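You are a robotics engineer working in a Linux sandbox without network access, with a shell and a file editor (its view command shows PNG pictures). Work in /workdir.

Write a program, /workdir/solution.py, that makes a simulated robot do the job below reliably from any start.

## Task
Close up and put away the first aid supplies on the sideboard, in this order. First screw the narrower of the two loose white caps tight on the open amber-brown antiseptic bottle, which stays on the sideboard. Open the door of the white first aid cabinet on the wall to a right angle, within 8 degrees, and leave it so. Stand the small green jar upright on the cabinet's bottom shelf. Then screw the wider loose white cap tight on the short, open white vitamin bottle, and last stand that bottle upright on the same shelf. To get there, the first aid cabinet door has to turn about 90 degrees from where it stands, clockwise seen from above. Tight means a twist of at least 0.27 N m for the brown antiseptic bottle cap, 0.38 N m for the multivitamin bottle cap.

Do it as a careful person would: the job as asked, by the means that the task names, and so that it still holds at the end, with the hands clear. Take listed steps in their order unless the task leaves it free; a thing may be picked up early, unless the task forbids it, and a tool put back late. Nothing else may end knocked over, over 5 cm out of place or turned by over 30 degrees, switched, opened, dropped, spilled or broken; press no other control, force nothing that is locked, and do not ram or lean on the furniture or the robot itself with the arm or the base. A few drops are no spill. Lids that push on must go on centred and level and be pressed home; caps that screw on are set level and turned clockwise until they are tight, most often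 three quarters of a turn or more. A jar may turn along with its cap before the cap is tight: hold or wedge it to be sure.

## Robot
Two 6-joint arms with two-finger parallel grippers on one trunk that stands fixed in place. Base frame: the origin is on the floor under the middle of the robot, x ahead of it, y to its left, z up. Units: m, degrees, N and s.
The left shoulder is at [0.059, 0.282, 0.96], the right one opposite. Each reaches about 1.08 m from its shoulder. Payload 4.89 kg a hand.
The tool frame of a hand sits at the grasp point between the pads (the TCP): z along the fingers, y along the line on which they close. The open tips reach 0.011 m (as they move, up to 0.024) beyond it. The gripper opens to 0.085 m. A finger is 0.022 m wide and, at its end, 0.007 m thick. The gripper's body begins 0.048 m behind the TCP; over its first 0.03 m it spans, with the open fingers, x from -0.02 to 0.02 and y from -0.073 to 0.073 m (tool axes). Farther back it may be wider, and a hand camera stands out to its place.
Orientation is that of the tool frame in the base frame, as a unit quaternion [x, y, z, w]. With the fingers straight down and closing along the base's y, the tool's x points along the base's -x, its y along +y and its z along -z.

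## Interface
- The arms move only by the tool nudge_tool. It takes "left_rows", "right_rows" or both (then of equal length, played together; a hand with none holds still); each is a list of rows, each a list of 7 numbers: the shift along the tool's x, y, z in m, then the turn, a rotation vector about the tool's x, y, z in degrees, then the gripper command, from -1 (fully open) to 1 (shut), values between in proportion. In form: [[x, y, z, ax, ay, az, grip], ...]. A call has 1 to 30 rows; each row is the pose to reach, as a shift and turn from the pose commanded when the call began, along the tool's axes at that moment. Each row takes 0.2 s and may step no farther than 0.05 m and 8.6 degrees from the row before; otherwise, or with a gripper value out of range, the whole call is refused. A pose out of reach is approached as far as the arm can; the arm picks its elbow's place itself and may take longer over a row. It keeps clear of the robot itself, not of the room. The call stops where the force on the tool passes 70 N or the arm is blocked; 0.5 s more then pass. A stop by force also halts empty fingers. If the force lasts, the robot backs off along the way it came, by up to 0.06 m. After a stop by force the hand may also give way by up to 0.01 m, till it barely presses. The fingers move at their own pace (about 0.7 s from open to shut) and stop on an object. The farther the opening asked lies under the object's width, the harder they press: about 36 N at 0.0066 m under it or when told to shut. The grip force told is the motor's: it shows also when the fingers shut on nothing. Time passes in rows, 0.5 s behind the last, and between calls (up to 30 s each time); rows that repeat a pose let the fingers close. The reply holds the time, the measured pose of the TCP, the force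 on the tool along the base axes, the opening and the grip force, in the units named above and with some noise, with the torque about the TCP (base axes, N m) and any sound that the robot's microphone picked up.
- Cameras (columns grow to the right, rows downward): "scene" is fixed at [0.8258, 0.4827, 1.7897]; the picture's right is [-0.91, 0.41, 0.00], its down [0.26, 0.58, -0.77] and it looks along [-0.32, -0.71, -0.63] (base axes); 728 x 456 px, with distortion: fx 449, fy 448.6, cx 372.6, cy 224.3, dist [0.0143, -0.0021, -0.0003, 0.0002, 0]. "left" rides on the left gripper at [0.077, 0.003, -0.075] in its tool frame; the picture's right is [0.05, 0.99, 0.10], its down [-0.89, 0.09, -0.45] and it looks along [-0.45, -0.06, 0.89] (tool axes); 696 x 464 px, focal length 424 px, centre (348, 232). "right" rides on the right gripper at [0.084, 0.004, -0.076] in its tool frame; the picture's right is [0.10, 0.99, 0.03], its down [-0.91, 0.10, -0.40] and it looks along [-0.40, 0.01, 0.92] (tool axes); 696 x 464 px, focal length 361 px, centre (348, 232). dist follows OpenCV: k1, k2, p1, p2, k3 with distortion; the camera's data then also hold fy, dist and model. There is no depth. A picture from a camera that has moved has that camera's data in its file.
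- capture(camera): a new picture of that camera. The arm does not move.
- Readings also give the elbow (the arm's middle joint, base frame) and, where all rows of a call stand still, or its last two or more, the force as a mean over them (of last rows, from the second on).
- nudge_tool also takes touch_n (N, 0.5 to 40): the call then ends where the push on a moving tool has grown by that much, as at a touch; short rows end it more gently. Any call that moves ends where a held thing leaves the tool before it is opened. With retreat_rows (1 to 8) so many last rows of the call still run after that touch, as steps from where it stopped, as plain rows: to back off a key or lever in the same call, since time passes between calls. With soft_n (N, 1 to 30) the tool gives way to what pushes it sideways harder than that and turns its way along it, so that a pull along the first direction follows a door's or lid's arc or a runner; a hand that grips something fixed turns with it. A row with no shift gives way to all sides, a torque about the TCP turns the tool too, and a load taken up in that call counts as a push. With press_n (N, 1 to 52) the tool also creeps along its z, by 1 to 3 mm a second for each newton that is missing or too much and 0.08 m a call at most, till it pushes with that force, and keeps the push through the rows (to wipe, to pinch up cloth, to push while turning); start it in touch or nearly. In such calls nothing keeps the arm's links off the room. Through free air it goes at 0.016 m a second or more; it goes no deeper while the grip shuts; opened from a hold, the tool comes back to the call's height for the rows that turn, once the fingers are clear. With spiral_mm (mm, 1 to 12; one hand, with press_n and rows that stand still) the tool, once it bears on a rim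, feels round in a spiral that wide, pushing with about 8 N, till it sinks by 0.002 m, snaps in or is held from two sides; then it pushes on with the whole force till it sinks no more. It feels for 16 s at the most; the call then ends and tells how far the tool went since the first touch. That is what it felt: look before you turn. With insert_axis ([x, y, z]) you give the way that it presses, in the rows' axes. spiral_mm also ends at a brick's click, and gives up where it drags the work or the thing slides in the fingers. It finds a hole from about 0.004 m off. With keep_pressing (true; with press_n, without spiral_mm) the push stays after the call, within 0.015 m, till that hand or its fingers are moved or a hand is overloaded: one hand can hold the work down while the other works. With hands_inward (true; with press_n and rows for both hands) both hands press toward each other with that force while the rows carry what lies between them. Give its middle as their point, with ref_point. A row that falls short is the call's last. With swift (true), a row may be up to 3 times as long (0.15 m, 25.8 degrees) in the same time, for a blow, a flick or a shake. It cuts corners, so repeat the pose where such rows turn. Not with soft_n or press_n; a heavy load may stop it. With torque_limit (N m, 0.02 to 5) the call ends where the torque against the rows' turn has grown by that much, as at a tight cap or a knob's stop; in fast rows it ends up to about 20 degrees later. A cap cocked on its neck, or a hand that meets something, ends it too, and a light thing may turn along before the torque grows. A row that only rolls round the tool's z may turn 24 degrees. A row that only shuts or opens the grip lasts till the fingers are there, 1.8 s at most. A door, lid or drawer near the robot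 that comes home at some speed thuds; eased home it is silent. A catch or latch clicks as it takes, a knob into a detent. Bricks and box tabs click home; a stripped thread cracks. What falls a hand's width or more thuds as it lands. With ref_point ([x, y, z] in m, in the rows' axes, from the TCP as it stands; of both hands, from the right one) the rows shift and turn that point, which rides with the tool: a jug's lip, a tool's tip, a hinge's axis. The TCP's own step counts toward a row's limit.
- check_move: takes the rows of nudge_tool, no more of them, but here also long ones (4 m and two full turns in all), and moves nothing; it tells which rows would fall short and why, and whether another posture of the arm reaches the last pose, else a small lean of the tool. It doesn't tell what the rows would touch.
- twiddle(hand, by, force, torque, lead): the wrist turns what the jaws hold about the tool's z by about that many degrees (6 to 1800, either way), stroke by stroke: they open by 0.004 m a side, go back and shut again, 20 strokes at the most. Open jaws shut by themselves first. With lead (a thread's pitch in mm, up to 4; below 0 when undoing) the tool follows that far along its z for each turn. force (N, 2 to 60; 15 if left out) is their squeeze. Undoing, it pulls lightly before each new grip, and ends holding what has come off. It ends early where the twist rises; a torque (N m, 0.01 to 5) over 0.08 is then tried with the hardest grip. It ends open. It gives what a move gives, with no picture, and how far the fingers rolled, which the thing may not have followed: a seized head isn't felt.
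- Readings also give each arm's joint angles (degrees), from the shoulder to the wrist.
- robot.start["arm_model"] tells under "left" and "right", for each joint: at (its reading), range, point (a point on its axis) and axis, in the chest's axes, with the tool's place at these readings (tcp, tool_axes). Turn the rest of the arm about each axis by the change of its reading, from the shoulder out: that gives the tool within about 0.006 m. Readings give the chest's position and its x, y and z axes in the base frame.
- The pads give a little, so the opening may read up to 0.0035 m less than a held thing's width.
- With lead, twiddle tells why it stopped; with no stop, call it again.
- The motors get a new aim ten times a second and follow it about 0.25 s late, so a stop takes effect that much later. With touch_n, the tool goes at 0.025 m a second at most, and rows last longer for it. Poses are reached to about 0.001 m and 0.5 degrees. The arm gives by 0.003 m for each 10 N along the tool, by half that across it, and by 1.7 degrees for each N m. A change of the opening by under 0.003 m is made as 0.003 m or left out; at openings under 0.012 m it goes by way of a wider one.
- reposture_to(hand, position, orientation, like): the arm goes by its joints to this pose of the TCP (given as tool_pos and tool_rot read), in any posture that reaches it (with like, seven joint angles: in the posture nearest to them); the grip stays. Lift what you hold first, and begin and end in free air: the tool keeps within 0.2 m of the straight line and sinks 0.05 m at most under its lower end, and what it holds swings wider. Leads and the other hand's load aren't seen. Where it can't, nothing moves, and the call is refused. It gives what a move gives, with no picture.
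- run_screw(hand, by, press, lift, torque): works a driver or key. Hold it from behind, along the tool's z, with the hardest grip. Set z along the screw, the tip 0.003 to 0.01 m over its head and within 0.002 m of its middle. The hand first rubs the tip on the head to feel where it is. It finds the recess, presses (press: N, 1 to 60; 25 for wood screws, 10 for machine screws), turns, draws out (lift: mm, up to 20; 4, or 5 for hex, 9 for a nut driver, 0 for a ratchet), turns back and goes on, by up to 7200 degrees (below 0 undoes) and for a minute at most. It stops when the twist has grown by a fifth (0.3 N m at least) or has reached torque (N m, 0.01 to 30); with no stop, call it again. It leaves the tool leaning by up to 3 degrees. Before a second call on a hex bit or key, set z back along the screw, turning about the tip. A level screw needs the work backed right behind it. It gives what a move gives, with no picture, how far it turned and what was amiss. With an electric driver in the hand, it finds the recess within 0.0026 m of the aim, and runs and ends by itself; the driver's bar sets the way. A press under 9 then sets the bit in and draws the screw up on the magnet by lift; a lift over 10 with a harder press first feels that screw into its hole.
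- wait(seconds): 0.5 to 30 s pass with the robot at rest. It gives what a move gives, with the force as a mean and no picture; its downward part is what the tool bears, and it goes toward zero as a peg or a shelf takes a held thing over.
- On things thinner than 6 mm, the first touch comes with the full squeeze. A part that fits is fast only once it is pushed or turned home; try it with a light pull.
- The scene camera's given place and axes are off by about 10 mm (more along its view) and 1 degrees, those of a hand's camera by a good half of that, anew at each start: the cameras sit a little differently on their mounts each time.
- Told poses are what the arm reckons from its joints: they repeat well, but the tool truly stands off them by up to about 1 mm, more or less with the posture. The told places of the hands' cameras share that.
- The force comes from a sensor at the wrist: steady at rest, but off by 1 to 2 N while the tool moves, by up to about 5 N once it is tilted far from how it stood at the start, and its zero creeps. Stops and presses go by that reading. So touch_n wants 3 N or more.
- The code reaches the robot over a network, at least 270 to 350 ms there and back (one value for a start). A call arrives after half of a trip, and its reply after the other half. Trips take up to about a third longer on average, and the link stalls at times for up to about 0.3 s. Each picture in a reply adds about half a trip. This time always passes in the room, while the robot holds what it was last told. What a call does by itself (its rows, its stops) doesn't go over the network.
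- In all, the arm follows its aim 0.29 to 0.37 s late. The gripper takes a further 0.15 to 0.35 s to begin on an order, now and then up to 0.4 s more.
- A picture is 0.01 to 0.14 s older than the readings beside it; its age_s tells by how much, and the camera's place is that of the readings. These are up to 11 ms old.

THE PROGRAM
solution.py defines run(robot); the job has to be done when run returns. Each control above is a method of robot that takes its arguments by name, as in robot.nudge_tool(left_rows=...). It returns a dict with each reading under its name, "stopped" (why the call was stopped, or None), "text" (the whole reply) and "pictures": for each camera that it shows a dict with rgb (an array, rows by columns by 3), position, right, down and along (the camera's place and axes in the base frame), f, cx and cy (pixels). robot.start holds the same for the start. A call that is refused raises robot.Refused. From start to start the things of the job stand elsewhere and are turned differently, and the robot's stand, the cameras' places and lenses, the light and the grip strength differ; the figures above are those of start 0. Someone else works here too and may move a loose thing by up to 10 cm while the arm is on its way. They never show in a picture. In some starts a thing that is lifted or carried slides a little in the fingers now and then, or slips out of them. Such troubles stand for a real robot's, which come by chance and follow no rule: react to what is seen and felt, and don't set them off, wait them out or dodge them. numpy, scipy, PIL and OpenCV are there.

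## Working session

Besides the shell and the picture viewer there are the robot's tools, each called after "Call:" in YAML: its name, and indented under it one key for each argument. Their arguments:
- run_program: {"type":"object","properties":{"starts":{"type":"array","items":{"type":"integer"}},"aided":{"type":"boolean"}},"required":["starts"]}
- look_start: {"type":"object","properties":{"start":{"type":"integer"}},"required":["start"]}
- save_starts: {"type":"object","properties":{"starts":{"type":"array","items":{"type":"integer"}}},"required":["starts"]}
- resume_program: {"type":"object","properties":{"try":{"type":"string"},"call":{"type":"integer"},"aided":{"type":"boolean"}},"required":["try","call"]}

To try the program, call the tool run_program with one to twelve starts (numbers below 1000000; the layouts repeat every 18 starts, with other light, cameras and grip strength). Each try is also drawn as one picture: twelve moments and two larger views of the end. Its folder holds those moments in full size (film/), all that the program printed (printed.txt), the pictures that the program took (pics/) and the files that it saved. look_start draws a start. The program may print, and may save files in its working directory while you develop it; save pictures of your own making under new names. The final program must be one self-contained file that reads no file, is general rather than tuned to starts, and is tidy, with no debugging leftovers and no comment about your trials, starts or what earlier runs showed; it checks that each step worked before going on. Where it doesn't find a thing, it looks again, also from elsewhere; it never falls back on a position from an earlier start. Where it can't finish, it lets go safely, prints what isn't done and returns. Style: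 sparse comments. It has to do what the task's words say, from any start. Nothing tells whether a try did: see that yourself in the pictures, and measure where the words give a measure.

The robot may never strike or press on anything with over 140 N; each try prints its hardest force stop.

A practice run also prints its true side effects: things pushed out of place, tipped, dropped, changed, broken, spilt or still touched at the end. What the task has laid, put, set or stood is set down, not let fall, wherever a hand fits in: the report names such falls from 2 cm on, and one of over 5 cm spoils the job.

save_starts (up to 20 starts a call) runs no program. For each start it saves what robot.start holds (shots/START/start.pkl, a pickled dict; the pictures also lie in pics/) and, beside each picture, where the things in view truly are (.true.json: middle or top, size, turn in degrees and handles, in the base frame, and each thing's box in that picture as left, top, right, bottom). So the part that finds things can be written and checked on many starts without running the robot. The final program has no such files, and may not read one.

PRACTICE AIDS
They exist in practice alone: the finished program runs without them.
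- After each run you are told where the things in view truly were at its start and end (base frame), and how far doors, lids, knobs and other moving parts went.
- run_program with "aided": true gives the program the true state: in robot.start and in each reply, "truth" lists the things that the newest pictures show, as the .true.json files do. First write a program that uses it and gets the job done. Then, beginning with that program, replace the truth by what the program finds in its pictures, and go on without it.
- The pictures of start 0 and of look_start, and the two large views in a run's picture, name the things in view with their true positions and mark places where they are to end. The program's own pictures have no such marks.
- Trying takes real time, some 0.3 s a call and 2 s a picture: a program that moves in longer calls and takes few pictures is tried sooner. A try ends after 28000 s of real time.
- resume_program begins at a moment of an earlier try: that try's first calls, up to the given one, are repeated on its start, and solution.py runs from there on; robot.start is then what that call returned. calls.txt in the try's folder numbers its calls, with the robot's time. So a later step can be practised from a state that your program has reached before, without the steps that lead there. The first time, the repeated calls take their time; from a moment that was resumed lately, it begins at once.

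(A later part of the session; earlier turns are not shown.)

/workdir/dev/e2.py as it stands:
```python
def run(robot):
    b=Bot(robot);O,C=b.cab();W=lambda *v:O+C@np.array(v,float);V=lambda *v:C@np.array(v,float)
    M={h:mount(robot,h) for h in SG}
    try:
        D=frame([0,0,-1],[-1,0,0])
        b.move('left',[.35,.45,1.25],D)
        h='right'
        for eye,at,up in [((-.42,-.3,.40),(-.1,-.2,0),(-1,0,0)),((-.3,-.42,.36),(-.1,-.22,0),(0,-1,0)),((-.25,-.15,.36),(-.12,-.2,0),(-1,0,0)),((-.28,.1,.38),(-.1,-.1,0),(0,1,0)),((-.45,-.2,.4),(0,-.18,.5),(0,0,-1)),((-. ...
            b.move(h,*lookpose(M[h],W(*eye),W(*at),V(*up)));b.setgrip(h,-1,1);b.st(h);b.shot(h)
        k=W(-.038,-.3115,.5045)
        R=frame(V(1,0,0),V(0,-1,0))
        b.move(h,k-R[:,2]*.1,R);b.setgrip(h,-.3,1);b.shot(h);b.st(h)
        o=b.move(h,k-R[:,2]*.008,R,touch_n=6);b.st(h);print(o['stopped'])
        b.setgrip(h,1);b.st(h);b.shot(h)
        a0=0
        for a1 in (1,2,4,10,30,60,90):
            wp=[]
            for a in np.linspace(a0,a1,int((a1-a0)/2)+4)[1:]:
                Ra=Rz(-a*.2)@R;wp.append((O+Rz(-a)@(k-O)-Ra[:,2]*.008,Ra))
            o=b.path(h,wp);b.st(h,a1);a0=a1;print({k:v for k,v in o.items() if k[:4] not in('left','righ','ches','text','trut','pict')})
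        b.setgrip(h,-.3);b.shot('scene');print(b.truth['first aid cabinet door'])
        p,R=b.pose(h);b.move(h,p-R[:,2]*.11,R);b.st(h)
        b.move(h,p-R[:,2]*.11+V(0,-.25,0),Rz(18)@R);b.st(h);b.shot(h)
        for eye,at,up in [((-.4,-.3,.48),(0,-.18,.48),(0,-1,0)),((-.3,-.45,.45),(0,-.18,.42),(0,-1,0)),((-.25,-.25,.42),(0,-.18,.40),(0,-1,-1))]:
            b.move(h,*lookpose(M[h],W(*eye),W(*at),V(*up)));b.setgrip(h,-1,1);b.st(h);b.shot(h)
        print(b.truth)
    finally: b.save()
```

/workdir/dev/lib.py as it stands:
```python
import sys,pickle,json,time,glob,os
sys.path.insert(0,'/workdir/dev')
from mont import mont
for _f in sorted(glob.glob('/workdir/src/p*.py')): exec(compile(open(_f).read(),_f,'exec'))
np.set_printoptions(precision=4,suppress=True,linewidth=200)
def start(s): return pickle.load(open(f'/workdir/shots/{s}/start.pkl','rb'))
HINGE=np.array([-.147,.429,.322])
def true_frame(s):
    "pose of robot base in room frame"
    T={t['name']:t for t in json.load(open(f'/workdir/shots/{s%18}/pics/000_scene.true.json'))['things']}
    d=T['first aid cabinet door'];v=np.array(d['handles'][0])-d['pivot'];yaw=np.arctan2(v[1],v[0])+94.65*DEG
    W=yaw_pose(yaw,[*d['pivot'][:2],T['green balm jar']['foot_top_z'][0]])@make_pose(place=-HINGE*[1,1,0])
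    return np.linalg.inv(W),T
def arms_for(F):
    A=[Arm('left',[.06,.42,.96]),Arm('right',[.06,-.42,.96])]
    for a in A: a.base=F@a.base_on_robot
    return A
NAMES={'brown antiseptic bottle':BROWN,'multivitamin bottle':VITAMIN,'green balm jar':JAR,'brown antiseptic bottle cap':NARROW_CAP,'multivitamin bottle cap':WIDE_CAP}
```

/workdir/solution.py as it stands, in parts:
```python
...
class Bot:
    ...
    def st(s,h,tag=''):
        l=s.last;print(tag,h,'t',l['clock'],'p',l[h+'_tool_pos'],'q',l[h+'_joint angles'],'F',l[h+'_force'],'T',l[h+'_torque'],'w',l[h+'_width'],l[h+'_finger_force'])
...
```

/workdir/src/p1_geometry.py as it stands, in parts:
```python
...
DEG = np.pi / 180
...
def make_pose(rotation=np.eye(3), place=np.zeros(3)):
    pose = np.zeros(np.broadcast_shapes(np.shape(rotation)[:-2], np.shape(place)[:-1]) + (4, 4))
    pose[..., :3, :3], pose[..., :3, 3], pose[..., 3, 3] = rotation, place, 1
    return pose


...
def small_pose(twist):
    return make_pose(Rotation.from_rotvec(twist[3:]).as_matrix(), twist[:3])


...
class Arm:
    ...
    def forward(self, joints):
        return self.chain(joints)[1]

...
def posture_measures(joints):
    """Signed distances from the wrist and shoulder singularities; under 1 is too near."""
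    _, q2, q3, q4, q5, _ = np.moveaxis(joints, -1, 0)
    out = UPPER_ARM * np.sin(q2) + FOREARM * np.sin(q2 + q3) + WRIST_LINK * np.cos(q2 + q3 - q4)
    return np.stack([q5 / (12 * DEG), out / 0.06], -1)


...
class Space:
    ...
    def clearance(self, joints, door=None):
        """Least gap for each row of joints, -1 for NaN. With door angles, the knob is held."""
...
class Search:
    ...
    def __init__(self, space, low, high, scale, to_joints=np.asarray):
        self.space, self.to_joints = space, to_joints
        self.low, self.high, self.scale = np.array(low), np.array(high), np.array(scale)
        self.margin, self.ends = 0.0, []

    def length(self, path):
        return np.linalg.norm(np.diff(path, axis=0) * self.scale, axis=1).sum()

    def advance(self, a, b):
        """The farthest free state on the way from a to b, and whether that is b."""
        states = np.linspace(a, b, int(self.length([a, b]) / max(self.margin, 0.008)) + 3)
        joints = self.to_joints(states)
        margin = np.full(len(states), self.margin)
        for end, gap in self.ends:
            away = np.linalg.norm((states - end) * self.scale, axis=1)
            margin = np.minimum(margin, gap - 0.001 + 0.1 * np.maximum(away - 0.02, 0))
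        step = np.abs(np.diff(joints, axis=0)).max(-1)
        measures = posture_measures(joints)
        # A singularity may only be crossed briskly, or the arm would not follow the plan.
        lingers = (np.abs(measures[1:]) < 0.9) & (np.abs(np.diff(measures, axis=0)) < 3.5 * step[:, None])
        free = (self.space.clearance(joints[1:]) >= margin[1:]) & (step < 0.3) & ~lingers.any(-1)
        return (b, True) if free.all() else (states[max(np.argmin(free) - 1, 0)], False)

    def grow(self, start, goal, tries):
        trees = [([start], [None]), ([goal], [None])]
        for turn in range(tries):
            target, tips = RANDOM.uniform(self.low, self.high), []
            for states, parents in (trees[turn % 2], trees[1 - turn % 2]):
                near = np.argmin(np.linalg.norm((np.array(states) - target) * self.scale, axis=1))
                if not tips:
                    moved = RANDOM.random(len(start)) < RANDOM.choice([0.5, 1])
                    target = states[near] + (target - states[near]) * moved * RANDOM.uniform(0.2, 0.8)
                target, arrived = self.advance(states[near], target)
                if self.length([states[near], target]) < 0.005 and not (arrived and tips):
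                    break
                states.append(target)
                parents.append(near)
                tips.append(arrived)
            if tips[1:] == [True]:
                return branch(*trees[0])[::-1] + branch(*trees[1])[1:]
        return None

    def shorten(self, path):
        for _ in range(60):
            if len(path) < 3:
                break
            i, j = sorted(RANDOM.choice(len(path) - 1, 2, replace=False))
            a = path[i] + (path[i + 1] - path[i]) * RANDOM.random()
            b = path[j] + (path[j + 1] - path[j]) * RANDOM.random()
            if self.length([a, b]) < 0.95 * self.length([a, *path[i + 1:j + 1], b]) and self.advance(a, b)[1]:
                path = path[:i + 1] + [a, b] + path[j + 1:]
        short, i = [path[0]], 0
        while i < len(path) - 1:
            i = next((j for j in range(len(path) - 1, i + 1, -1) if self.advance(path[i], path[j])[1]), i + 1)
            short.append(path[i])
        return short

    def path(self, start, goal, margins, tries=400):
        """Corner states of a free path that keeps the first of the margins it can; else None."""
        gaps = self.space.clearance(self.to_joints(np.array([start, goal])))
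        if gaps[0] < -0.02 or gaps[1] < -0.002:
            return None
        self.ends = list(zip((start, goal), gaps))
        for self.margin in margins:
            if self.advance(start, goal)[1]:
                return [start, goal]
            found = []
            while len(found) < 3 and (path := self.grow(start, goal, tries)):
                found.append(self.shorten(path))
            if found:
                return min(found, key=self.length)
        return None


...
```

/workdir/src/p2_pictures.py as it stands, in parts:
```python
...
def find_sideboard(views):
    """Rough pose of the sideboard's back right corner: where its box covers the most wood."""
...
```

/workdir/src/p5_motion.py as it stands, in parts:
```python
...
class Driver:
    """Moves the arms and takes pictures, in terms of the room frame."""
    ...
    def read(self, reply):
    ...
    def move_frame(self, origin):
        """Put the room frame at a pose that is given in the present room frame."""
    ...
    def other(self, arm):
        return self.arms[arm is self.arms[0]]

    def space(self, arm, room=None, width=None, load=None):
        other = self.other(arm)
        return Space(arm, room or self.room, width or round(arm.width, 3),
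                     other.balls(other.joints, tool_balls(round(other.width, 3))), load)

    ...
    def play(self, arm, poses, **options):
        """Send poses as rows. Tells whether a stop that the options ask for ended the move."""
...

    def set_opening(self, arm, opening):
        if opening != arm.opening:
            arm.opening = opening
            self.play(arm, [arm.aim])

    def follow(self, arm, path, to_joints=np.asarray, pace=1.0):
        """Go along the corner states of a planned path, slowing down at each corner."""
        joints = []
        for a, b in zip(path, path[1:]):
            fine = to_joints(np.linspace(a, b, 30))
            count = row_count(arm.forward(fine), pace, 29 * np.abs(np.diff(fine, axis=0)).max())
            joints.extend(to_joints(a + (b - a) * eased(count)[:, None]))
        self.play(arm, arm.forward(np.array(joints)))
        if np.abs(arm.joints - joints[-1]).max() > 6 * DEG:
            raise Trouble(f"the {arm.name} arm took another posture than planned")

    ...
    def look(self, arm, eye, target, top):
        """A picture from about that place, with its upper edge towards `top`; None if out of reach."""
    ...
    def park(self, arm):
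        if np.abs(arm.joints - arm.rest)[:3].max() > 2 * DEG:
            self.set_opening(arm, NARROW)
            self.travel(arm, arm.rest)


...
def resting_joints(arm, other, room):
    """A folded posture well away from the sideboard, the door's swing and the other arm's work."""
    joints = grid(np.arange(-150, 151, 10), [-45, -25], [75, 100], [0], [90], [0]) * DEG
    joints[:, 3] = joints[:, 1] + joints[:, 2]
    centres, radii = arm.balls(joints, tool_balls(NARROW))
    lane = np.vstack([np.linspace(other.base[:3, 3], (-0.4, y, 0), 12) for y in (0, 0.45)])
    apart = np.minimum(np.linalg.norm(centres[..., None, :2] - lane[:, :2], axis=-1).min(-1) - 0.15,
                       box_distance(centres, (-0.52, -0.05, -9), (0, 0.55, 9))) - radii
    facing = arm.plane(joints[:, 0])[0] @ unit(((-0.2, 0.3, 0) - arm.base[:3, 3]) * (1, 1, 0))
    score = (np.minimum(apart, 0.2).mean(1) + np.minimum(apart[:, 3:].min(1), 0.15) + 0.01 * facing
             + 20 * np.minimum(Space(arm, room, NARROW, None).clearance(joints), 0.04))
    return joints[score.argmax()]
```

View /workdir/start0/pics/000_scene.png

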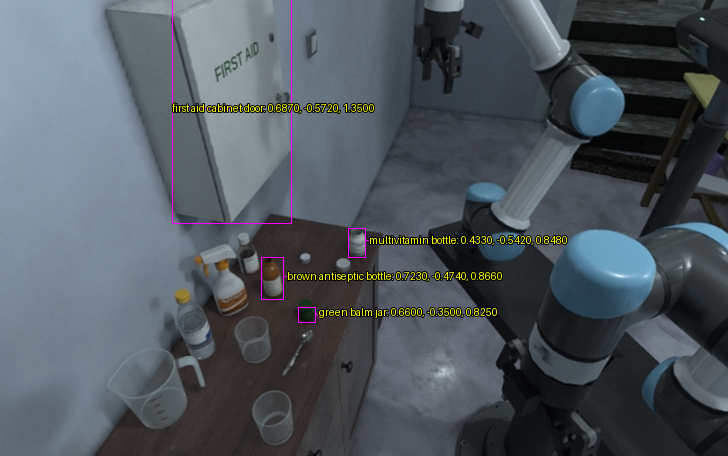

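```bash
cd /workdir && cat dev/kin0.py dev/e5.py dev/t5.py dev/mont.py; python3 - <<'E'
import json
print(json.dumps(json.load(open('/workdir/shots/3/pics/000_scene.true.json')))[:2500])
E
```

```text
import numpy as np, pickle, time, cv2
from scipy.spatial.transform import Rotation as Rot
np.set_printoptions(precision=4,suppress=True,linewidth=200)
A2,A3,D4,D5,D6=0.425,0.392,0.134,0.1,0.242
LO=np.radians([-170,-95,2,-66,-170,-175]);HI=np.radians([170,112,164,273,170,175])
SG={'left':1,'right':-1}
def unit(v):
    v=np.asarray(v,float);return v/np.linalg.norm(v)
def fk(h,q):
    s=SG[h];B=np.array([.06,.42*s,.96]);psi=-s*q[0]
    er=np.array([np.cos(psi),np.sin(psi),0]);el=s*np.array([-np.sin(psi),np.cos(psi),0]);ez=np.array([0,0,1.])
    w1=B+A2*(np.sin(q[1])*er+np.cos(q[1])*ez)+A3*(np.sin(q[1]+q[2])*er+np.cos(q[1]+q[2])*ez)
    ph=q[1]+q[2]-q[3];a5=np.cos(ph)*er-np.sin(ph)*ez;n=-np.sin(ph)*er-np.cos(ph)*ez
    z=-np.cos(q[4])*el+np.sin(q[4])*n
    p=w1-D4*el+D5*a5+D6*z
    x=-a5*np.cos(q[5])+s*np.cross(z,a5)*np.sin(q[5])
    return p,np.c_[x,np.cross(z,x),z]
def ik(h,p,R,wr=1,sh=1):
    s=SG[h];B=np.array([.06,.42*s,.96]);z=R[:,2];w=p-D6*z-B
    r=np.hypot(w[0],w[1])
    if r<D4: return None
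    psi=np.arctan2(w[1],w[0])+(s*np.arcsin(D4/r) if sh>0 else np.pi-s*np.arcsin(D4/r))
    er=np.array([np.cos(psi),np.sin(psi),0]);el=s*np.array([-np.sin(psi),np.cos(psi),0]);ez=np.array([0,0,1.])
    q5=wr*np.arccos(np.clip(-z@el,-1,1));ph=np.arctan2(-wr*z@er,-wr*z[2])
    a5=np.cos(ph)*er-np.sin(ph)*ez;u=w-D5*a5;a,b=u@er,u[2]
    c=(a*a+b*b-A2**2-A3**2)/(2*A2*A3)
    if abs(c)>1: return None
    q3=np.arccos(c);q2=np.arctan2(a,b)-np.arctan2(A3*np.sin(q3),A2+A3*c)
    q6=np.arctan2(s*np.cross(z,a5)@R[:,0],-a5@R[:,0])
    q=np.array([-s*psi,q2,q3,q2+q3-ph,q5,q6]);m=(LO+HI)/2
    q=(q-m+np.pi)%(2*np.pi)-np.pi+m
    return q if np.all((q>=LO)&(q<=HI)) else None
def frame(z,xh):
    z=unit(z);x=unit(np.asarray(xh,float)-z*(z@np.asarray(xh,float)));return np.c_[x,np.cross(z,x),z]
def Rz(d): return Rot.from_euler('z',d,degrees=True).as_matrix()
class Bot:
    def __init__(s,robot):
        s.r=robot;s.last=robot.start;s.grip={'left':-1,'right':-1};s.n=0;s.truth={};s.upd(robot.start);s.shots=[]
    def upd(s,o):
        if 'left_tool_pos' in o: s.last=o
        t=o.get('truth')
        if t:
            for x in (t['things'] if isinstance(t,dict) else t): s.truth[x['name']]=x
        return o
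    def pose(s,h): return np.array(s.last[h+'_tool_pos']),Rot.from_quat(s.last[h+'_tool_rot']).as_matrix()
    def q(s,h): return np.radians(np.delete(s.last[h+'_joint angles'],2))
    def rows(s,h,wps,step=.04,turn=7,grip=None):
        p0,R0=s.pose(h);p,R=p0,R0;rows=[]
        if grip is not None: s.grip[h]=grip
        for p1,R1 in wps:
            rv=Rot.from_matrix(R.T@R1).as_rotvec();n=int(max(np.linalg.norm(p1-p)/step,np.degrees(np.linalg.norm(rv))/turn))+1
            for k in range(1,n+1):
                pk=p+(p1-p)*k/n;Rk=R@Rot.from_rotvec(rv*k/n).as_matrix()
                rows.append([*map(float,R0.T@(pk-p0)),*map(float,Rot.from_matrix(R0.T@Rk).as_rotvec(degrees=True)),float(s.grip[h])])
            p,R=p1,R1
        return rows
    def path(s,h,wps,step=.04,turn=7,grip=None,**kw):
        rows=s.rows(h,wps,step,turn,grip)
        while rows:
            o=s.upd(s.r.nudge_tool(**{h+'_rows':rows[:30]},**kw))
            if o['stopped']: print('STOP',h,o['stopped']);return o
            if len(rows)<=30: break
            l=rows[29];Rl=Rot.from_rotvec(l[3:6],degrees=True)
            rows=[[*map(float,Rl.inv().apply(np.array(r[:3])-l[:3])),*map(float,(Rl.inv()*Rot.from_rotvec(r[3:6],degrees=True)).as_rotvec(degrees=True)),r[6]] for r in rows[30:]]
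        return o
    def move(s,h,p,R=None,**kw):
        if R is None: R=s.pose(h)[1]
        return s.path(h,[(np.array(p,float),R)],**kw)
    def setgrip(s,h,g,n=3):
        s.grip[h]=g;return s.upd(s.r.nudge_tool(**{h+'_rows':[[0,0,0,0,0,0,float(g)]]*n}))
    def repost(s,h,q):
        p,R=fk(h,q)
        return s.upd(s.r.reposture_to(hand=h,position=p.tolist(),orientation=Rot.from_matrix(R).as_quat().tolist(),like=np.insert(np.degrees(q),2,0).tolist()))
    def shot(s,cam,tag=''):
        o=s.upd(s.r.capture(camera=cam));pic=dict(o['pictures'][cam]);pic['cam']=cam;pic['tag']=tag
        pic['read']={k:v for k,v in s.last.items() if k not in('pictures','text')};pic['truth']=dict(s.truth)
        s.shots.append(pic);return pic
    def save(s): pickle.dump(s.shots,open('shots.pkl','wb'))
    def st(s,h,tag=''):
        l=s.last;print(tag,h,'t',l['clock'],'p',l[h+'_tool_pos'],'q',l[h+'_joint angles'],'F',l[h+'_force'],'T',l[h+'_torque'],'w',l[h+'_width'],l[h+'_finger_force'])
    def cab(s):
        d=s.truth['first aid cabinet door'];v=np.array(d['handles'][0])-d['pivot']
        yaw=np.degrees(np.arctan2(v[1],v[0]))+94.65+d['now']
        return np.array(d['pivot'])-[0,0,.55],Rz(yaw)
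def mount(robot,h):
    d=robot.start;c=d['pictures'][h];R=Rot.from_quat(d[h+'_tool_rot']).as_matrix()
    return R.T@(c['position']-np.array(d[h+'_tool_pos'])),R.T@np.c_[c['right'],c['down'],c['along']]
def lookpose(m,eye,at,up):
    z=unit(at-eye);d=-unit(up-z*(z@up));Rc=np.c_[np.cross(d,z),d,z];R=Rot.from_matrix(Rc@m[1].T).as_matrix()
    return eye-R@m[0],R
KNOWN=('tool_pos','tool_rot','force','torque','width','finger_force','joint angles','elbow')
def extra(o): return {k:v for k,v in o.items() if k.split('_',1)[-1] not in KNOWN and k not in('text','truth','pictures','chest position','chest axes','clock')}
def run(robot):
    b=Bot(robot);O,C=b.cab();W=lambda *v:O+C@np.array(v,float);V=lambda *v:C@np.array(v,float)
    O[2]=b.truth['green balm jar']['foot_top_z'][0];Z=np.array([0,0,1.]);h='right';print(mount(robot,h))
    def G(t,up): 
        t=np.radians(t);return frame(V(np.cos(t),0,-np.sin(t)),up*V(np.sin(t),0,np.cos(t)))
    def touch(t,up,z0,x=-.06,g=1):
        b.move(h,W(x,-.165,.11),G(t,up),grip=g);b.move(h,W(x,-.165,z0),G(t,up));b.setgrip(h,g,2);f=np.array(b.last[h+'_force']);m=np.array(b.last[h+'_torque'])
        o=b.upd(robot.nudge_tool(right_rows=b.rows(h,[(W(x,-.165,0),G(t,up))],step=.003)[:30],touch_n=4))
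        F=C.T@(np.array(b.last[h+'_force'])-f);M=C.T@(np.array(b.last[h+'_torque'])-m)
        print(t,up,g,C.T@(b.pose(h)[0]-O),F,M,bool(o['stopped']))
        b.move(h,W(x,-.165,.11),G(t,up))
    b.move(h,W(-.25,-.165,.2),G(90,-1))
    touch(90,-1,.04,-.15,1);touch(90,-1,.04,-.15,0);touch(90,-1,.04,-.15,-1)
    touch(45,-1,.05);touch(35,-1,.07,-.1);touch(25,-1,.08,-.14)
    b.move(h,W(-.3,-.3,.25),G(60,-1))
    q=b.q(h);q1=q.copy();q1[4]=-q[4]*.5;b.st(h)
    o=b.path(h,[fk(h,q+(q1-q)*k/30) for k in range(1,31)]);b.st(h);print(np.degrees(q1),extra(o))
    b.repost(h,ik(h,W(-.25,-.165,.2),G(20,1),-1));b.st(h)
    touch(20,1,.05);touch(10,1,.06);touch(0,1,.07)
from lib import *
def G(p,yaw,pitch,up):
    z=vector(np.cos(pitch),0,-np.sin(pitch));x=vector(np.sin(pitch),0,np.cos(pitch))*np.asarray(up)[...,None]
    return yaw_pose(yaw,p)@make_pose(np.stack([x,np.cross(z,x),z],-1))
for s in (0,7,6,10,8,9,3):
  F,T=true_frame(s);A=arms_for(F);print(s,[a.base[:3,3]-HINGE*[1,1,0] for a in A])
  for door in (90,95):
    room=Room(F,HINGE,door*DEG,np.ones(FIELD_CELLS))
    for a in A:
      for post in itertools.product((1,-1),(1,-1)):
        g=grid(np.arange(-.31,-.14,.02),np.arange(-60,61,10)*DEG,np.array([5,10,15,20,35,40,45])*DEG,[1,-1])
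        P=G(HINGE+vector(.062,g[:,0],.01+.04),g[:,1],g[:,2],g[:,3]);q=a.inverse(P,post);t=time.time()
        c=Space(a,room,.06,None).clearance(q);k=c.argmax()
        if c[k]>-.02: print('   shelf',door,a.name,post,(c>.003).sum(),round(c[k],4),g[k]/[1,DEG,DEG,1],(q[k]/DEG).round(),sorted(set(g[c>.003,0].round(2).tolist())))
  for a in A:
      for post in itertools.product((1,-1),(1,-1)):
        g=grid(np.arange(-50,81,10)*DEG,np.arange(-50,81,10)*DEG,[1,-1]);u=np.linspace(0,1,10);ang=u*92*DEG
        yaw=-ang+g[:,:1]*(1-u)+g[:,1:2]*u;k=apply(yaw_pose(-ang,HINGE),KNOB)
        z=vector(np.cos(yaw),np.sin(yaw),0);y=UP*g[:,2,None,None]+0*z;P=make_pose(np.stack([np.cross(y,z),y,z],-1),k-z*.01)
        P=np.concatenate([shifted(P[:,:1],-z[:,:1]*.08),P,shifted(P[:,-1:],-z[:,-1:]*.05)],1)
        q=a.inverse(P,post);c=Space(a,room,.05,None).clearance(q,np.r_[0,ang,ang[-1]]).min(1);c[~(np.abs(np.diff(q,axis=1)).max((1,2))<.7)]=-1
        sc=np.minimum(c,.008)-.001*(abs(g[:,0])+abs(g[:,1]));k=sc.argmax()
        if c[k]>-.02: print('   door',a.name,post,(c>.003).sum(),round(c[k],4),g[k]/[DEG,DEG,1],(q[k,0]/DEG).round(),(q[k,-1]/DEG).round())
import sys,pickle,numpy as np
from PIL import Image, ImageDraw
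def mont(ims,out,cols=2,labels=None,scale=1):
    ims=[Image.fromarray(i) if isinstance(i,np.ndarray) else Image.open(i).convert('RGB') for i in ims]
    if scale!=1: ims=[i.resize((int(i.width*scale),int(i.height*scale)),Image.LANCZOS) for i in ims]
    w=max(i.width for i in ims);h=max(i.height for i in ims)
    W=Image.new('RGB',(w*cols,h*((len(ims)+cols-1)//cols)))
    for k,i in enumerate(ims):
        ImageDraw.Draw(i).text((4,4),str(labels[k] if labels else k),fill=(255,255,0));W.paste(i,((k%cols)*w,(k//cols)*h))
    W.save(out)
if __name__=='__main__':
    mont(sys.argv[4:],sys.argv[1],int(sys.argv[2]),[a.split('/')[-1] for a in sys.argv[4:]],float(sys.argv[3]))
{"time_s": 0.0, "things": [{"name": "brown antiseptic bottle", "centre": [0.84, 0.097, 0.871], "size": [0.05, 0.05, 0.132], "yaw": -32.0, "tilt": 0, "foot_top_z": [0.805, 0.937], "box": [405, 344, 430, 400]}, {"name": "first aid cabinet door", "centre": [0.851, 0.089, 1.355], "handles": [[0.835, -0.047, 1.309]], "moves": "turns", "axis": [0.0, 0.0, -1.0], "pivot": [0.822, 0.267, 1.355], "now": 0.0, "shut_open": [0.0, 105.0], "box": [382, 16, 528, 325]}, {"name": "green balm jar", "centre": [0.666, 0.225, 0.83], "size": [0.043, 0.043, 0.05], "yaw": 99.0, "tilt": 0, "foot_top_z": [0.805, 0.855], "box": [317, 362, 335, 381]}, {"name": "multivitamin bottle", "centre": [0.624, 0.066, 0.853], "size": [0.052, 0.052, 0.096], "yaw": 93.0, "tilt": 0, "foot_top_z": [0.805, 0.901], "box": [315, 393, 342, 440]}]}
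```

```bash
cd /workdir && cat > dev/build.sh <<'E'
#!/bin/bash
# usage: dev/build.sh [extra dev files appended]
cd /workdir && cat src/p*.py "$@" > solution.py && python3 -m py_compile solution.py && wc -l solution.py
E
chmod +x dev/build.sh
cat > dev/mock.py <<'E'
from lib import *
class Mock:
    class Refused(Exception): pass
    def __init__(s,st):
        s.start=st;s.A={a.name:a for a in arms_for(np.eye(4))};s.t=0;s.calls=0;s.trace=[]
        for n,a in s.A.items():
            a.joints=np.delete(st[n+'_joint angles'],2)*DEG;a.aim=a.forward(a.joints);p=st['pictures'][n]
            a.lens=np.linalg.inv(a.aim)@make_pose(np.column_stack([p[k] for k in('right','down','along')]),p['position'])
        s.obj=lambda name,pose:0
    def reply(s,**k):
        o={'stopped':None,'text':'','pictures':{},'clock':s.t,**k}
        for n,a in s.A.items():
            P=a.forward(a.joints);o.update({n+'_tool_pos':P[:3,3],n+'_tool_rot':Rotation.from_matrix(P[:3,:3]).as_quat(),n+'_force':[0,0,0],n+'_torque':[0,0,0],n+'_width':a.width,n+'_finger_force':0,n+'_joint angles':np.insert(a.joints/DEG,2,0)})
        return o
    def go(s,a,P):
        def err(Q): return np.concatenate([P[:3,3]-Q[...,:3,3],.3*Rotation.from_matrix(P[:3,:3]@np.swapaxes(Q[...,:3,:3],-1,-2)).as_rotvec()],-1)
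        for _ in range(12):
            e=err(a.forward(a.joints+np.vstack([np.zeros(6),1e-5*np.eye(6)])));J=-(e[1:]-e[0]).T/1e-5
            if np.abs(e[0]).max()<1e-5: break
            a.joints=np.clip(a.joints+np.linalg.solve(J.T@J+1e-5*np.eye(6),J.T@e[0]),JOINT_LOW,JOINT_HIGH)
        return np.abs(e[0]).max()<.002
    def nudge_tool(s,left_rows=None,right_rows=None,**kw):
        s.calls+=1;s.t+=.9;k={}
        for n,rows in(('left',left_rows),('right',right_rows)):
            if rows is None: continue
            a=s.A[n];P0=a.aim;prev=np.eye(4);assert 1<=len(rows)<=30
            for r in np.array(rows):
                T=small_pose(np.r_[r[:3],r[3:6]*DEG]);d=np.linalg.inv(prev)@T;prev=T;rv=Rotation.from_matrix(d[:3,:3]).as_rotvec()/DEG
                roll=np.abs(rv[:2]).max()<1e-3
                if np.linalg.norm(d[:3,3])>.05 or np.linalg.norm(rv)>(24 if roll else 8.6): raise s.Refused(f'row too long {d[:3,3]} {rv}')
                a.aim=P0@T;s.t+=.2
                if not s.go(a,a.aim): k['x out of reach']=1
                s.trace.append((n,a.joints.copy(),a.width))
            a.width=max((1-r[6])/2*OPEN,s.obj(n,a.aim))
        return s.reply(**k)
    def wait(s,seconds): s.t+=seconds;return s.reply()
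    def capture(s,camera):
        a=s.A[camera];C=a.forward(a.joints)@a.lens;p=dict(s.start['pictures'][camera]);p.update(position=C[:3,3],right=C[:3,0],down=C[:3,1],along=C[:3,2])
        return {'pictures':{camera:p}}
E
cat > dev/e6.py <<'E'

import pickle,time
np.set_printoptions(precision=3,suppress=True,linewidth=200)
TABLE_MIDDLE=(-0.2,0.3,0)
TOUR={"left":[((-.42,.7,.4),(-.2,.55,0),(1,0,0)),((-.33,.5,.4),(-.2,.4,0),(1,-1,0)),((-.55,.3,.4),TABLE_MIDDLE,(1,0,0)),((-.35,.25,.35),(-.2,.25,0),(1,1,0)),((-.65,.45,.5),(-.15,.25,.53),UP)],
      "right":[((-.65,.05,.5),(-.15,.25,.53),UP),((-.4,-.05,.4),(-.2,.22,0),(1,1,0)),((-.33,.15,.4),(-.2,.2,0),(1,0,0)),((-.55,.2,.3),(-.2,.3,0.03),(1,0,0)),((-.35,.45,.4),(-.2,.4,0),(1,-1,0))]}
class Tap:
    "records pictures, truth"
    def __init__(s,r): s.r=r;s.start=r.start;s.Refused=r.Refused;s.truth={};s.shots=[];s.last=r.start;s.note(r.start)
    def note(s,o):
        t=o.get('truth') or []
        for x in (t['things'] if isinstance(t,dict) else t): s.truth[x['name']]=x
        if 'left_tool_pos' in o: s.last=o
        return o
    def __getattr__(s,k):
        f=getattr(s.r,k);return lambda **a:s.note(f(**a))
    def capture(s,camera):
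        o=s.note(s.r.capture(camera=camera));p=dict(o['pictures'][camera]);p.update(cam=camera,read={k:v for k,v in s.last.items() if k not in('pictures','text','truth','arm_model')},truth=dict(s.truth));s.shots.append(p);return o
    def save(s):
        pickle.dump((dict(s.start),s.shots),open('shots.pkl','wb'))
def run(robot):
    robot=Tap(robot);d=Driver(robot)
    try:
        d.move_frame(find_sideboard(d.views))
        for arm in d.arms: arm.rest=resting_joints(arm,d.other(arm),d.room);print(arm.name,d.space(arm).clearance(arm.joints[None]),arm.rest/DEG)
        for arm in d.arms:
            d.park(d.other(arm))
            for eye,target,top in TOUR[arm.name]:
                t=time.process_time();v=d.look(arm,eye,target,top)
                print(arm.name,eye,v and v.eye,arm.joints/DEG,round(time.process_time()-t,1),robot.last['clock'])
    finally: robot.save()
E
cat > dev/t7.py <<'E'
from mock import *
import lib,io,contextlib
G=lib.__dict__;exec(open('/workdir/dev/e6.py').read(),G);os.chdir('/tmp')
for s in map(int,sys.argv[1:]):
    m=Mock(start(s));t=time.time();b=io.StringIO()
    try:
        with contextlib.redirect_stdout(b): G['run'](m)
    except Exception as e: print('EXC',repr(e))
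    print(s,round(time.time()-t,1),round(m.t),m.calls)
    if len(sys.argv)<5: print(b.getvalue())
E
cd dev && python3 t7.py 3 0 6
```

```text
3 2.3 86 19
left [0.072] [ 20. -45.  75.  30.  90.   0.]
right [0.072] [ 40. -45.  75.  30.  90.   0.]
left (-0.42, 0.7, 0.4) [-0.42  0.7   0.4 ] [-38.083 -14.115 138.593 173.242  51.294 168.208] 0.1 15.299999999999981
left (-0.33, 0.5, 0.4) [-0.33   0.501  0.4  ] [-15.804   3.255 116.926 157.596  52.782 133.108] 0.1 18.99999999999997
left (-0.55, 0.3, 0.4) [-0.55  0.3   0.4 ] [ 31.805   4.825 130.364 200.869 113.948 167.92 ] 0.2 24.099999999999955
left (-0.35, 0.25, 0.35) [-0.403  0.293  0.413] [  33.723   18.992   91.674  140.612  130.508 -107.655] 0.2 36.09999999999999
left (-0.65, 0.45, 0.5) [-0.65  0.45  0.5 ] [  26.596    9.455  131.675  262.357  111.681 -168.851] 0.1 41.800000000000054
right (-0.65, 0.05, 0.5) [-0.65   0.051  0.5  ] [  11.203   13.658  128.241  266.287   74.4   -166.693] 0.2 62.60000000000029
right (-0.4, -0.05, 0.4) [-0.399 -0.049  0.4  ] [  -6.137    8.998  120.317  185.489   50.782 -168.704] 0.1 67.10000000000034
right (-0.33, 0.15, 0.4) [-0.331  0.15   0.401] [  22.424   20.791   95.688  164.668   95.169 -161.902] 0.1 71.40000000000039
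right (-0.55, 0.2, 0.3) [-0.55   0.201  0.3  ] [  40.798   35.172  118.023  233.359  118.797 -151.714] 0.2 77.30000000000047
right (-0.35, 0.45, 0.4) [-0.35   0.451  0.4  ] [ 51.2    64.059  14.878  95.668 138.38  -97.195] 0.3 85.90000000000057

0 2.9 101 23
left [0.072] [ 60. -45.  75.  30.  90.   0.]
right [0.072] [ 50. -45.  75.  30.  90.   0.]
left (-0.42, 0.7, 0.4) [-0.42   0.701  0.4  ] [  21.05    35.772   77.088  165.929   63.206 -168.008] 0.1 15.69999999999998
left (-0.33, 0.5, 0.4) [-0.329  0.502  0.4  ] [  37.531   48.768   48.414  142.928   78.342 -165.332] 0.1 20.399999999999967
left (-0.55, 0.3, 0.4) [-0.549  0.301  0.4  ] [  58.28    37.427   83.13   187.763  107.634 -167.111] 0.2 24.899999999999952
left (-0.35, 0.25, 0.35) [-0.447  0.27   0.404] [  62.746   54.677   40.847  143.571  122.225 -123.891] 0.1 28.39999999999994
left (-0.65, 0.45, 0.5) [-0.649  0.451  0.5  ] [  39.196   39.661   84.755  246.886   68.962 -168.471] 0.1 33.69999999999995
right (-0.65, 0.05, 0.5) [-0.649  0.05   0.5  ] [   3.573  -38.859  151.431  220.123  129.88  -123.218] 0.1 53.90000000000018
right (-0.4, -0.05, 0.4) [-0.399 -0.05   0.4  ] [-102.126  -33.787  131.434   62.606   33.546   62.86 ] 0.3 69.20000000000036
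right (-0.33, 0.15, 0.4) [-0.336  0.142  0.408] [-43.093 -27.39  137.152 150.758  73.381 166.818] 0.2 77.80000000000047
right (-0.55, 0.2, 0.3) [-0.549  0.2    0.3  ] [  15.299    8.839  151.73   219.606  140.96  -115.058] 0.3 93.30000000000067
right (-0.35, 0.45, 0.4) [-0.351  0.44   0.408] [ 13.596  19.375  85.172 111.387 132.906 -83.637] 0.3 101.30000000000076

EXC Trouble('the right arm took another posture than planned')
6 2.4 73 16
left [0.058] [ 50. -45.  75.  30.  90.   0.]
right [0.072] [ 60. -45.  75.  30.  90.   0.]
left (-0.42, 0.7, 0.4) [-0.421  0.7    0.4  ] [-146.554  -52.382  132.339   43.876   43.036   70.898] 0.1 16.899999999999977
left (-0.33, 0.5, 0.4) [-0.336  0.497  0.418] [-93.715 -42.222 132.453  83.747  41.615  75.216] 0.1 21.79999999999996
left (-0.55, 0.3, 0.4) [-0.551  0.301  0.4  ] [  25.283  -24.743  151.876  172.89   148.161 -140.247] 0.4 37.49999999999999
left (-0.35, 0.25, 0.35) [-0.376  0.228  0.417] [   9.078   -5.507  117.826  130.041  136.045 -100.263] 0.1 41.00000000000003
left (-0.65, 0.45, 0.5) [-0.59   0.455  0.504] [  11.44   -28.057  148.049  233.674  139.234 -132.98 ] 0.0 46.10000000000009
```

```bash
cd /workdir/dev && python3 - <<'E'
import re
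s=open('e6.py').read()
s=s.replace("(1,0,0))","(-1,0,0))").replace("(1,-1,0))","(-1,1,0))").replace("(1,1,0))","(-1,-1,0))").replace(",UP)",",-UP)")
open('e6.py','w').write(s)
E
python3 t7.py 0 6 && python3 t7.py $(seq 0 19) 24 26 28 44
```

```text
0 2.0 66 15
left [0.072] [ 60. -45.  75.  30.  90.   0.]
right [0.072] [ 50. -45.  75.  30.  90.   0.]
left (-0.42, 0.7, 0.4) [-0.42   0.701  0.4  ] [ 31.553  53.109  22.738  99.611  95.971 -75.741] 0.1 12.199999999999989
left (-0.33, 0.5, 0.4) [-0.332  0.502  0.4  ] [  44.13    59.611   21.065  117.251  100.025 -120.848] 0.0 16.09999999999998
left (-0.55, 0.3, 0.4) [-0.549  0.301  0.4  ] [50.09  53.829 15.642 85.447 86.344 33.633] 0.1 22.59999999999996
left (-0.35, 0.25, 0.35) [-0.436  0.27   0.388] [ 44.705  60.283  17.187 103.025  64.667  84.86 ] 0.0 26.499999999999947
left (-0.65, 0.45, 0.5) [-0.649  0.451  0.5  ] [ 41.972  12.247  82.165 160.457  78.879  -8.929] 0.1 31.99999999999993
right (-0.65, 0.05, 0.5) [-0.651  0.052  0.499] [  5.987 -53.122 136.745 164.735 133.642 -58.508] 0.1 47.1000000000001
right (-0.4, -0.05, 0.4) [-0.4  -0.05  0.4 ] [-61.653 -12.921 101.734  86.669  72.19  -63.133] 0.1 52.80000000000017
right (-0.33, 0.15, 0.4) [-0.37   0.142  0.394] [-39.2    -1.867  95.966  93.299  81.061   1.845] 0.1 56.90000000000021
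right (-0.55, 0.2, 0.3) [-0.573  0.217  0.308] [-31.496 -39.523 138.75  130.791  75.832  22.395] 0.2 61.000000000000256
right (-0.35, 0.45, 0.4) [-0.35  0.45  0.4 ] [-12.081  10.424  85.689 105.718  81.992  76.73 ] 0.2 65.7000000000003

EXC Trouble('the right arm fell short of its aim')
6 2.2 50 11
left [0.058] [ 50. -45.  75.  30.  90.   0.]
right [0.072] [ 60. -45.  75.  30.  90.   0.]
left (-0.42, 0.7, 0.4) [-0.42  0.7   0.4 ] [-89.975 -11.737 101.094  74.344  77.726 -54.096] 0.1 12.599999999999989
left (-0.33, 0.5, 0.4) [-0.35   0.493  0.398] [-41.376 -12.672 106.293  96.177  98.196 -50.032] 0.2 17.499999999999975
left (-0.55, 0.3, 0.4) [-0.55  0.3   0.4 ] [-14.92  -30.159 115.49   97.266  97.116  21.797] 0.1 21.79999999999996
left (-0.35, 0.25, 0.35) [-0.373  0.277  0.4  ] [-37.615 -12.587 108.544  97.885  69.945  36.827] 0.1 25.49999999999995
left (-0.65, 0.45, 0.5) [-0.65  0.45  0.5 ] [ 21.063 -56.806 125.051 126.366 140.731 -10.545] 0.0 31.79999999999993

0 2.1 66 15
1 2.0 61 14
EXC Trouble('the right arm took another posture than planned')
2 0.7 4 2
3 2.1 63 14
4 2.0 60 14
EXC Trouble('the right arm took another posture than planned')
5 0.6 5 2
EXC Trouble('the right arm fell short of its aim')
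6 2.0 53 12
EXC Trouble('the left arm took another posture than planned')
7 1.3 44 11
EXC Trouble('the right arm took another posture than planned')
8 0.6 5 2
EXC Trouble('the right arm took another posture than planned')
9 0.6 4 2
EXC Trouble('the left arm took another posture than planned')
10 1.4 38 9
11 2.1 59 14
EXC Trouble('the left arm took another posture than planned')
12 1.4 33 9
13 2.2 57 14
14 2.2 58 14
15 2.0 86 18
EXC Trouble('the right arm took another posture than planned')
16 0.7 5 2
EXC Trouble('the right arm took another posture than planned')
17 1.7 42 11
18 2.5 74 16
19 2.2 60 14
EXC Trouble('the left arm took another posture than planned')
24 1.5 37 9
EXC Trouble('the right arm took another posture than planned')
26 0.7 5 2
28 2.2 80 17
EXC Trouble('the left arm took another posture than planned')
44 1.3 35 9
```

```bash
cd /workdir && python3 - <<'E'
s=open('src/p1_geometry.py').read()
old=s[s.index("        step = np.abs(np.diff(joints, axis=0)).max(-1)"):s.index("    def grow(self")]
new='''        step = np.abs(np.diff(joints, axis=0)).max(-1)
        measures = posture_measures(joints)
        singular = np.abs(measures[1:]) < 1
        # A singularity is crossed only where the goal asks for it, and briskly.
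        brisk = self.crossings & (np.abs(np.diff(measures, axis=0)) > 3 * step[:, None])
        free = (self.space.clearance(joints[1:]) >= margin[1:]) & (step < 0.3) & (brisk | ~singular).all(-1)
        stops = np.flatnonzero(np.logical_and.accumulate(free) & ~singular.any(-1)) + 1
        if len(stops) and stops[-1] == len(step):
            return b, True
        return states[stops[-2]] if len(stops) > 1 else a, False

'''
s=s.replace(old,new)
s=s.replace("self.margin, self.ends = 0.0, []","self.margin, self.ends, self.crossings = 0.0, [], None")
s=s.replace('''            if self.length([a, b]) < 0.95 * self.length([a, *path[i + 1:j + 1], b]) and self.advance(a, b)[1]:''',
'''            if (self.length([a, b]) < 0.95 * self.length([a, *path[i + 1:j + 1], b])
                    and (np.abs(posture_measures(self.to_joints(a))) > 1).all() and self.advance(a, b)[1]):''')
s=s.replace('''        gaps = self.space.clearance(self.to_joints(np.array([start, goal])))
''','''        ends = self.to_joints(np.array([start, goal]))
        gaps, measures = self.space.clearance(ends), posture_measures(ends)
''')
s=s.replace('''        self.ends = list(zip((start, goal), gaps))
''','''        self.ends = list(zip((start, goal), gaps))
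        self.crossings = measures[0] * np.sign(measures[1]) < 1
''')
open('src/p1_geometry.py','w').write(s)
s=open('src/p5_motion.py').read()
s=s.replace('''        self.play(arm, arm.forward(np.array(joints)))
''','''        singular = (np.abs(posture_measures(np.array([arm.joints] + joints))) < 0.95).any(-1)
        for jump, run in itertools.groupby(zip(singular[:-1] | singular[1:], joints), lambda row: row[0]):
            run = np.array([row for _, row in run])
            if jump:
                self.reposture(arm, run[-1])
            else:
                self.play(arm, arm.forward(run))
''')
s=s.replace('''    def set_opening(self''','''    def reposture(self, arm, joints):
        pose = np.linalg.inv(self.room.robot) @ arm.forward(joints)
        self.read(self.robot.reposture_to(
            hand=arm.name, position=pose[:3, 3].tolist(), like=np.insert(joints / DEG, 2, 0).tolist(),
            orientation=Rotation.from_matrix(pose[:3, :3]).as_quat().tolist()))
        arm.aim = arm.pose

    def set_opening(self''')
s=s.replace('''[-45, -25], [75, 100], [0], [90], [0]) * DEG
    joints[:, 3] = joints[:, 1] + joints[:, 2]
''','''[-45, -30], [70, 100], [0], [90], [0]) * DEG
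    joints[:, 3] = joints[:, 1] + joints[:, 2]
    joints = joints[posture_measures(joints)[:, 1] > 1.5]
''')
open('src/p5_motion.py','w').write(s)
s=open('dev/mock.py').read()
s=s.replace("    def wait(","""    def reposture_to(s,hand,position,orientation,like):
        a=s.A[hand];a.joints=np.delete(like,2)*DEG;a.aim=a.forward(a.joints);s.t+=2;s.calls+=1;return s.reply()
    def wait(""")
open('dev/mock.py','w').write(s)
E
cd dev;  python3 t7.py $(seq 0 19) 24 26 28 44 | tr '\n' '|'; python3 t7.py 3
```

```text
0 2.7 69 15|1 1.9 57 14|2 1.8 57 14|3 1.9 58 14|4 2.0 60 14|5 2.0 57 14|6 2.3 69 15|7 2.6 73 16|8 1.9 57 14|9 1.9 56 14|10 2.4 77 17|11 2.2 57 14|12 2.0 58 14|13 1.9 55 14|14 2.1 56 14|15 2.1 58 14|16 2.0 55 14|17 1.9 56 14|18 4.1 76 16|19 2.0 57 14|24 2.3 75 17|26 2.1 56 14|28 2.3 72 17|44 2.0 58 14|3 2.1 58 14
left [0.072] [ 40. -45. 100.  55.  90.   0.]
right [0.072] [ 40. -45. 100.  55.  90.   0.]
left (-0.42, 0.7, 0.4) [-0.42  0.7   0.4 ] [-27.1     9.881  81.192  82.289  70.931 -26.164] 0.1 10.999999999999993
left (-0.33, 0.5, 0.4) [-0.342  0.506  0.402] [  4.099  24.1    63.249  85.436  96.215 -39.417] 0.2 15.49999999999998
left (-0.55, 0.3, 0.4) [-0.55  0.3   0.4 ] [ 23.239   7.281  85.637 104.143  95.871  25.565] 0.1 19.59999999999997
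left (-0.35, 0.25, 0.35) [-0.405  0.247  0.383] [ 12.552  19.24   79.342 113.516  73.361  60.337] 0.1 23.299999999999958
left (-0.65, 0.45, 0.5) [-0.65  0.45  0.5 ] [ 11.789 -32.008 117.582 150.178  86.604  -5.191] 0.1 28.199999999999942
right (-0.65, 0.05, 0.5) [-0.65  0.05  0.5 ] [ 11.713 -23.431 113.093 152.257  76.231  -5.248] 0.1 37.8
right (-0.4, -0.05, 0.4) [-0.4   -0.049  0.4  ] [  5.169  22.939  64.098  89.521  78.917 -42.791] 0.1 41.90000000000004
right (-0.33, 0.15, 0.4) [-0.332  0.149  0.401] [ 27.357  53.419  16.974  67.178 109.493 -33.867] 0.2 46.20000000000009
right (-0.55, 0.2, 0.3) [-0.564  0.202  0.301] [ 24.164   9.817 102.98  139.863  79.127  28.37 ] 0.2 52.50000000000016
right (-0.35, 0.45, 0.4) [-0.351  0.451  0.4  ] [32.509 57.06  14.597 85.555 75.061 91.228] 0.2 58.00000000000023
```

```bash
cd /workdir && dev/build.sh dev/e6.py
```

```text
852 solution.py
```

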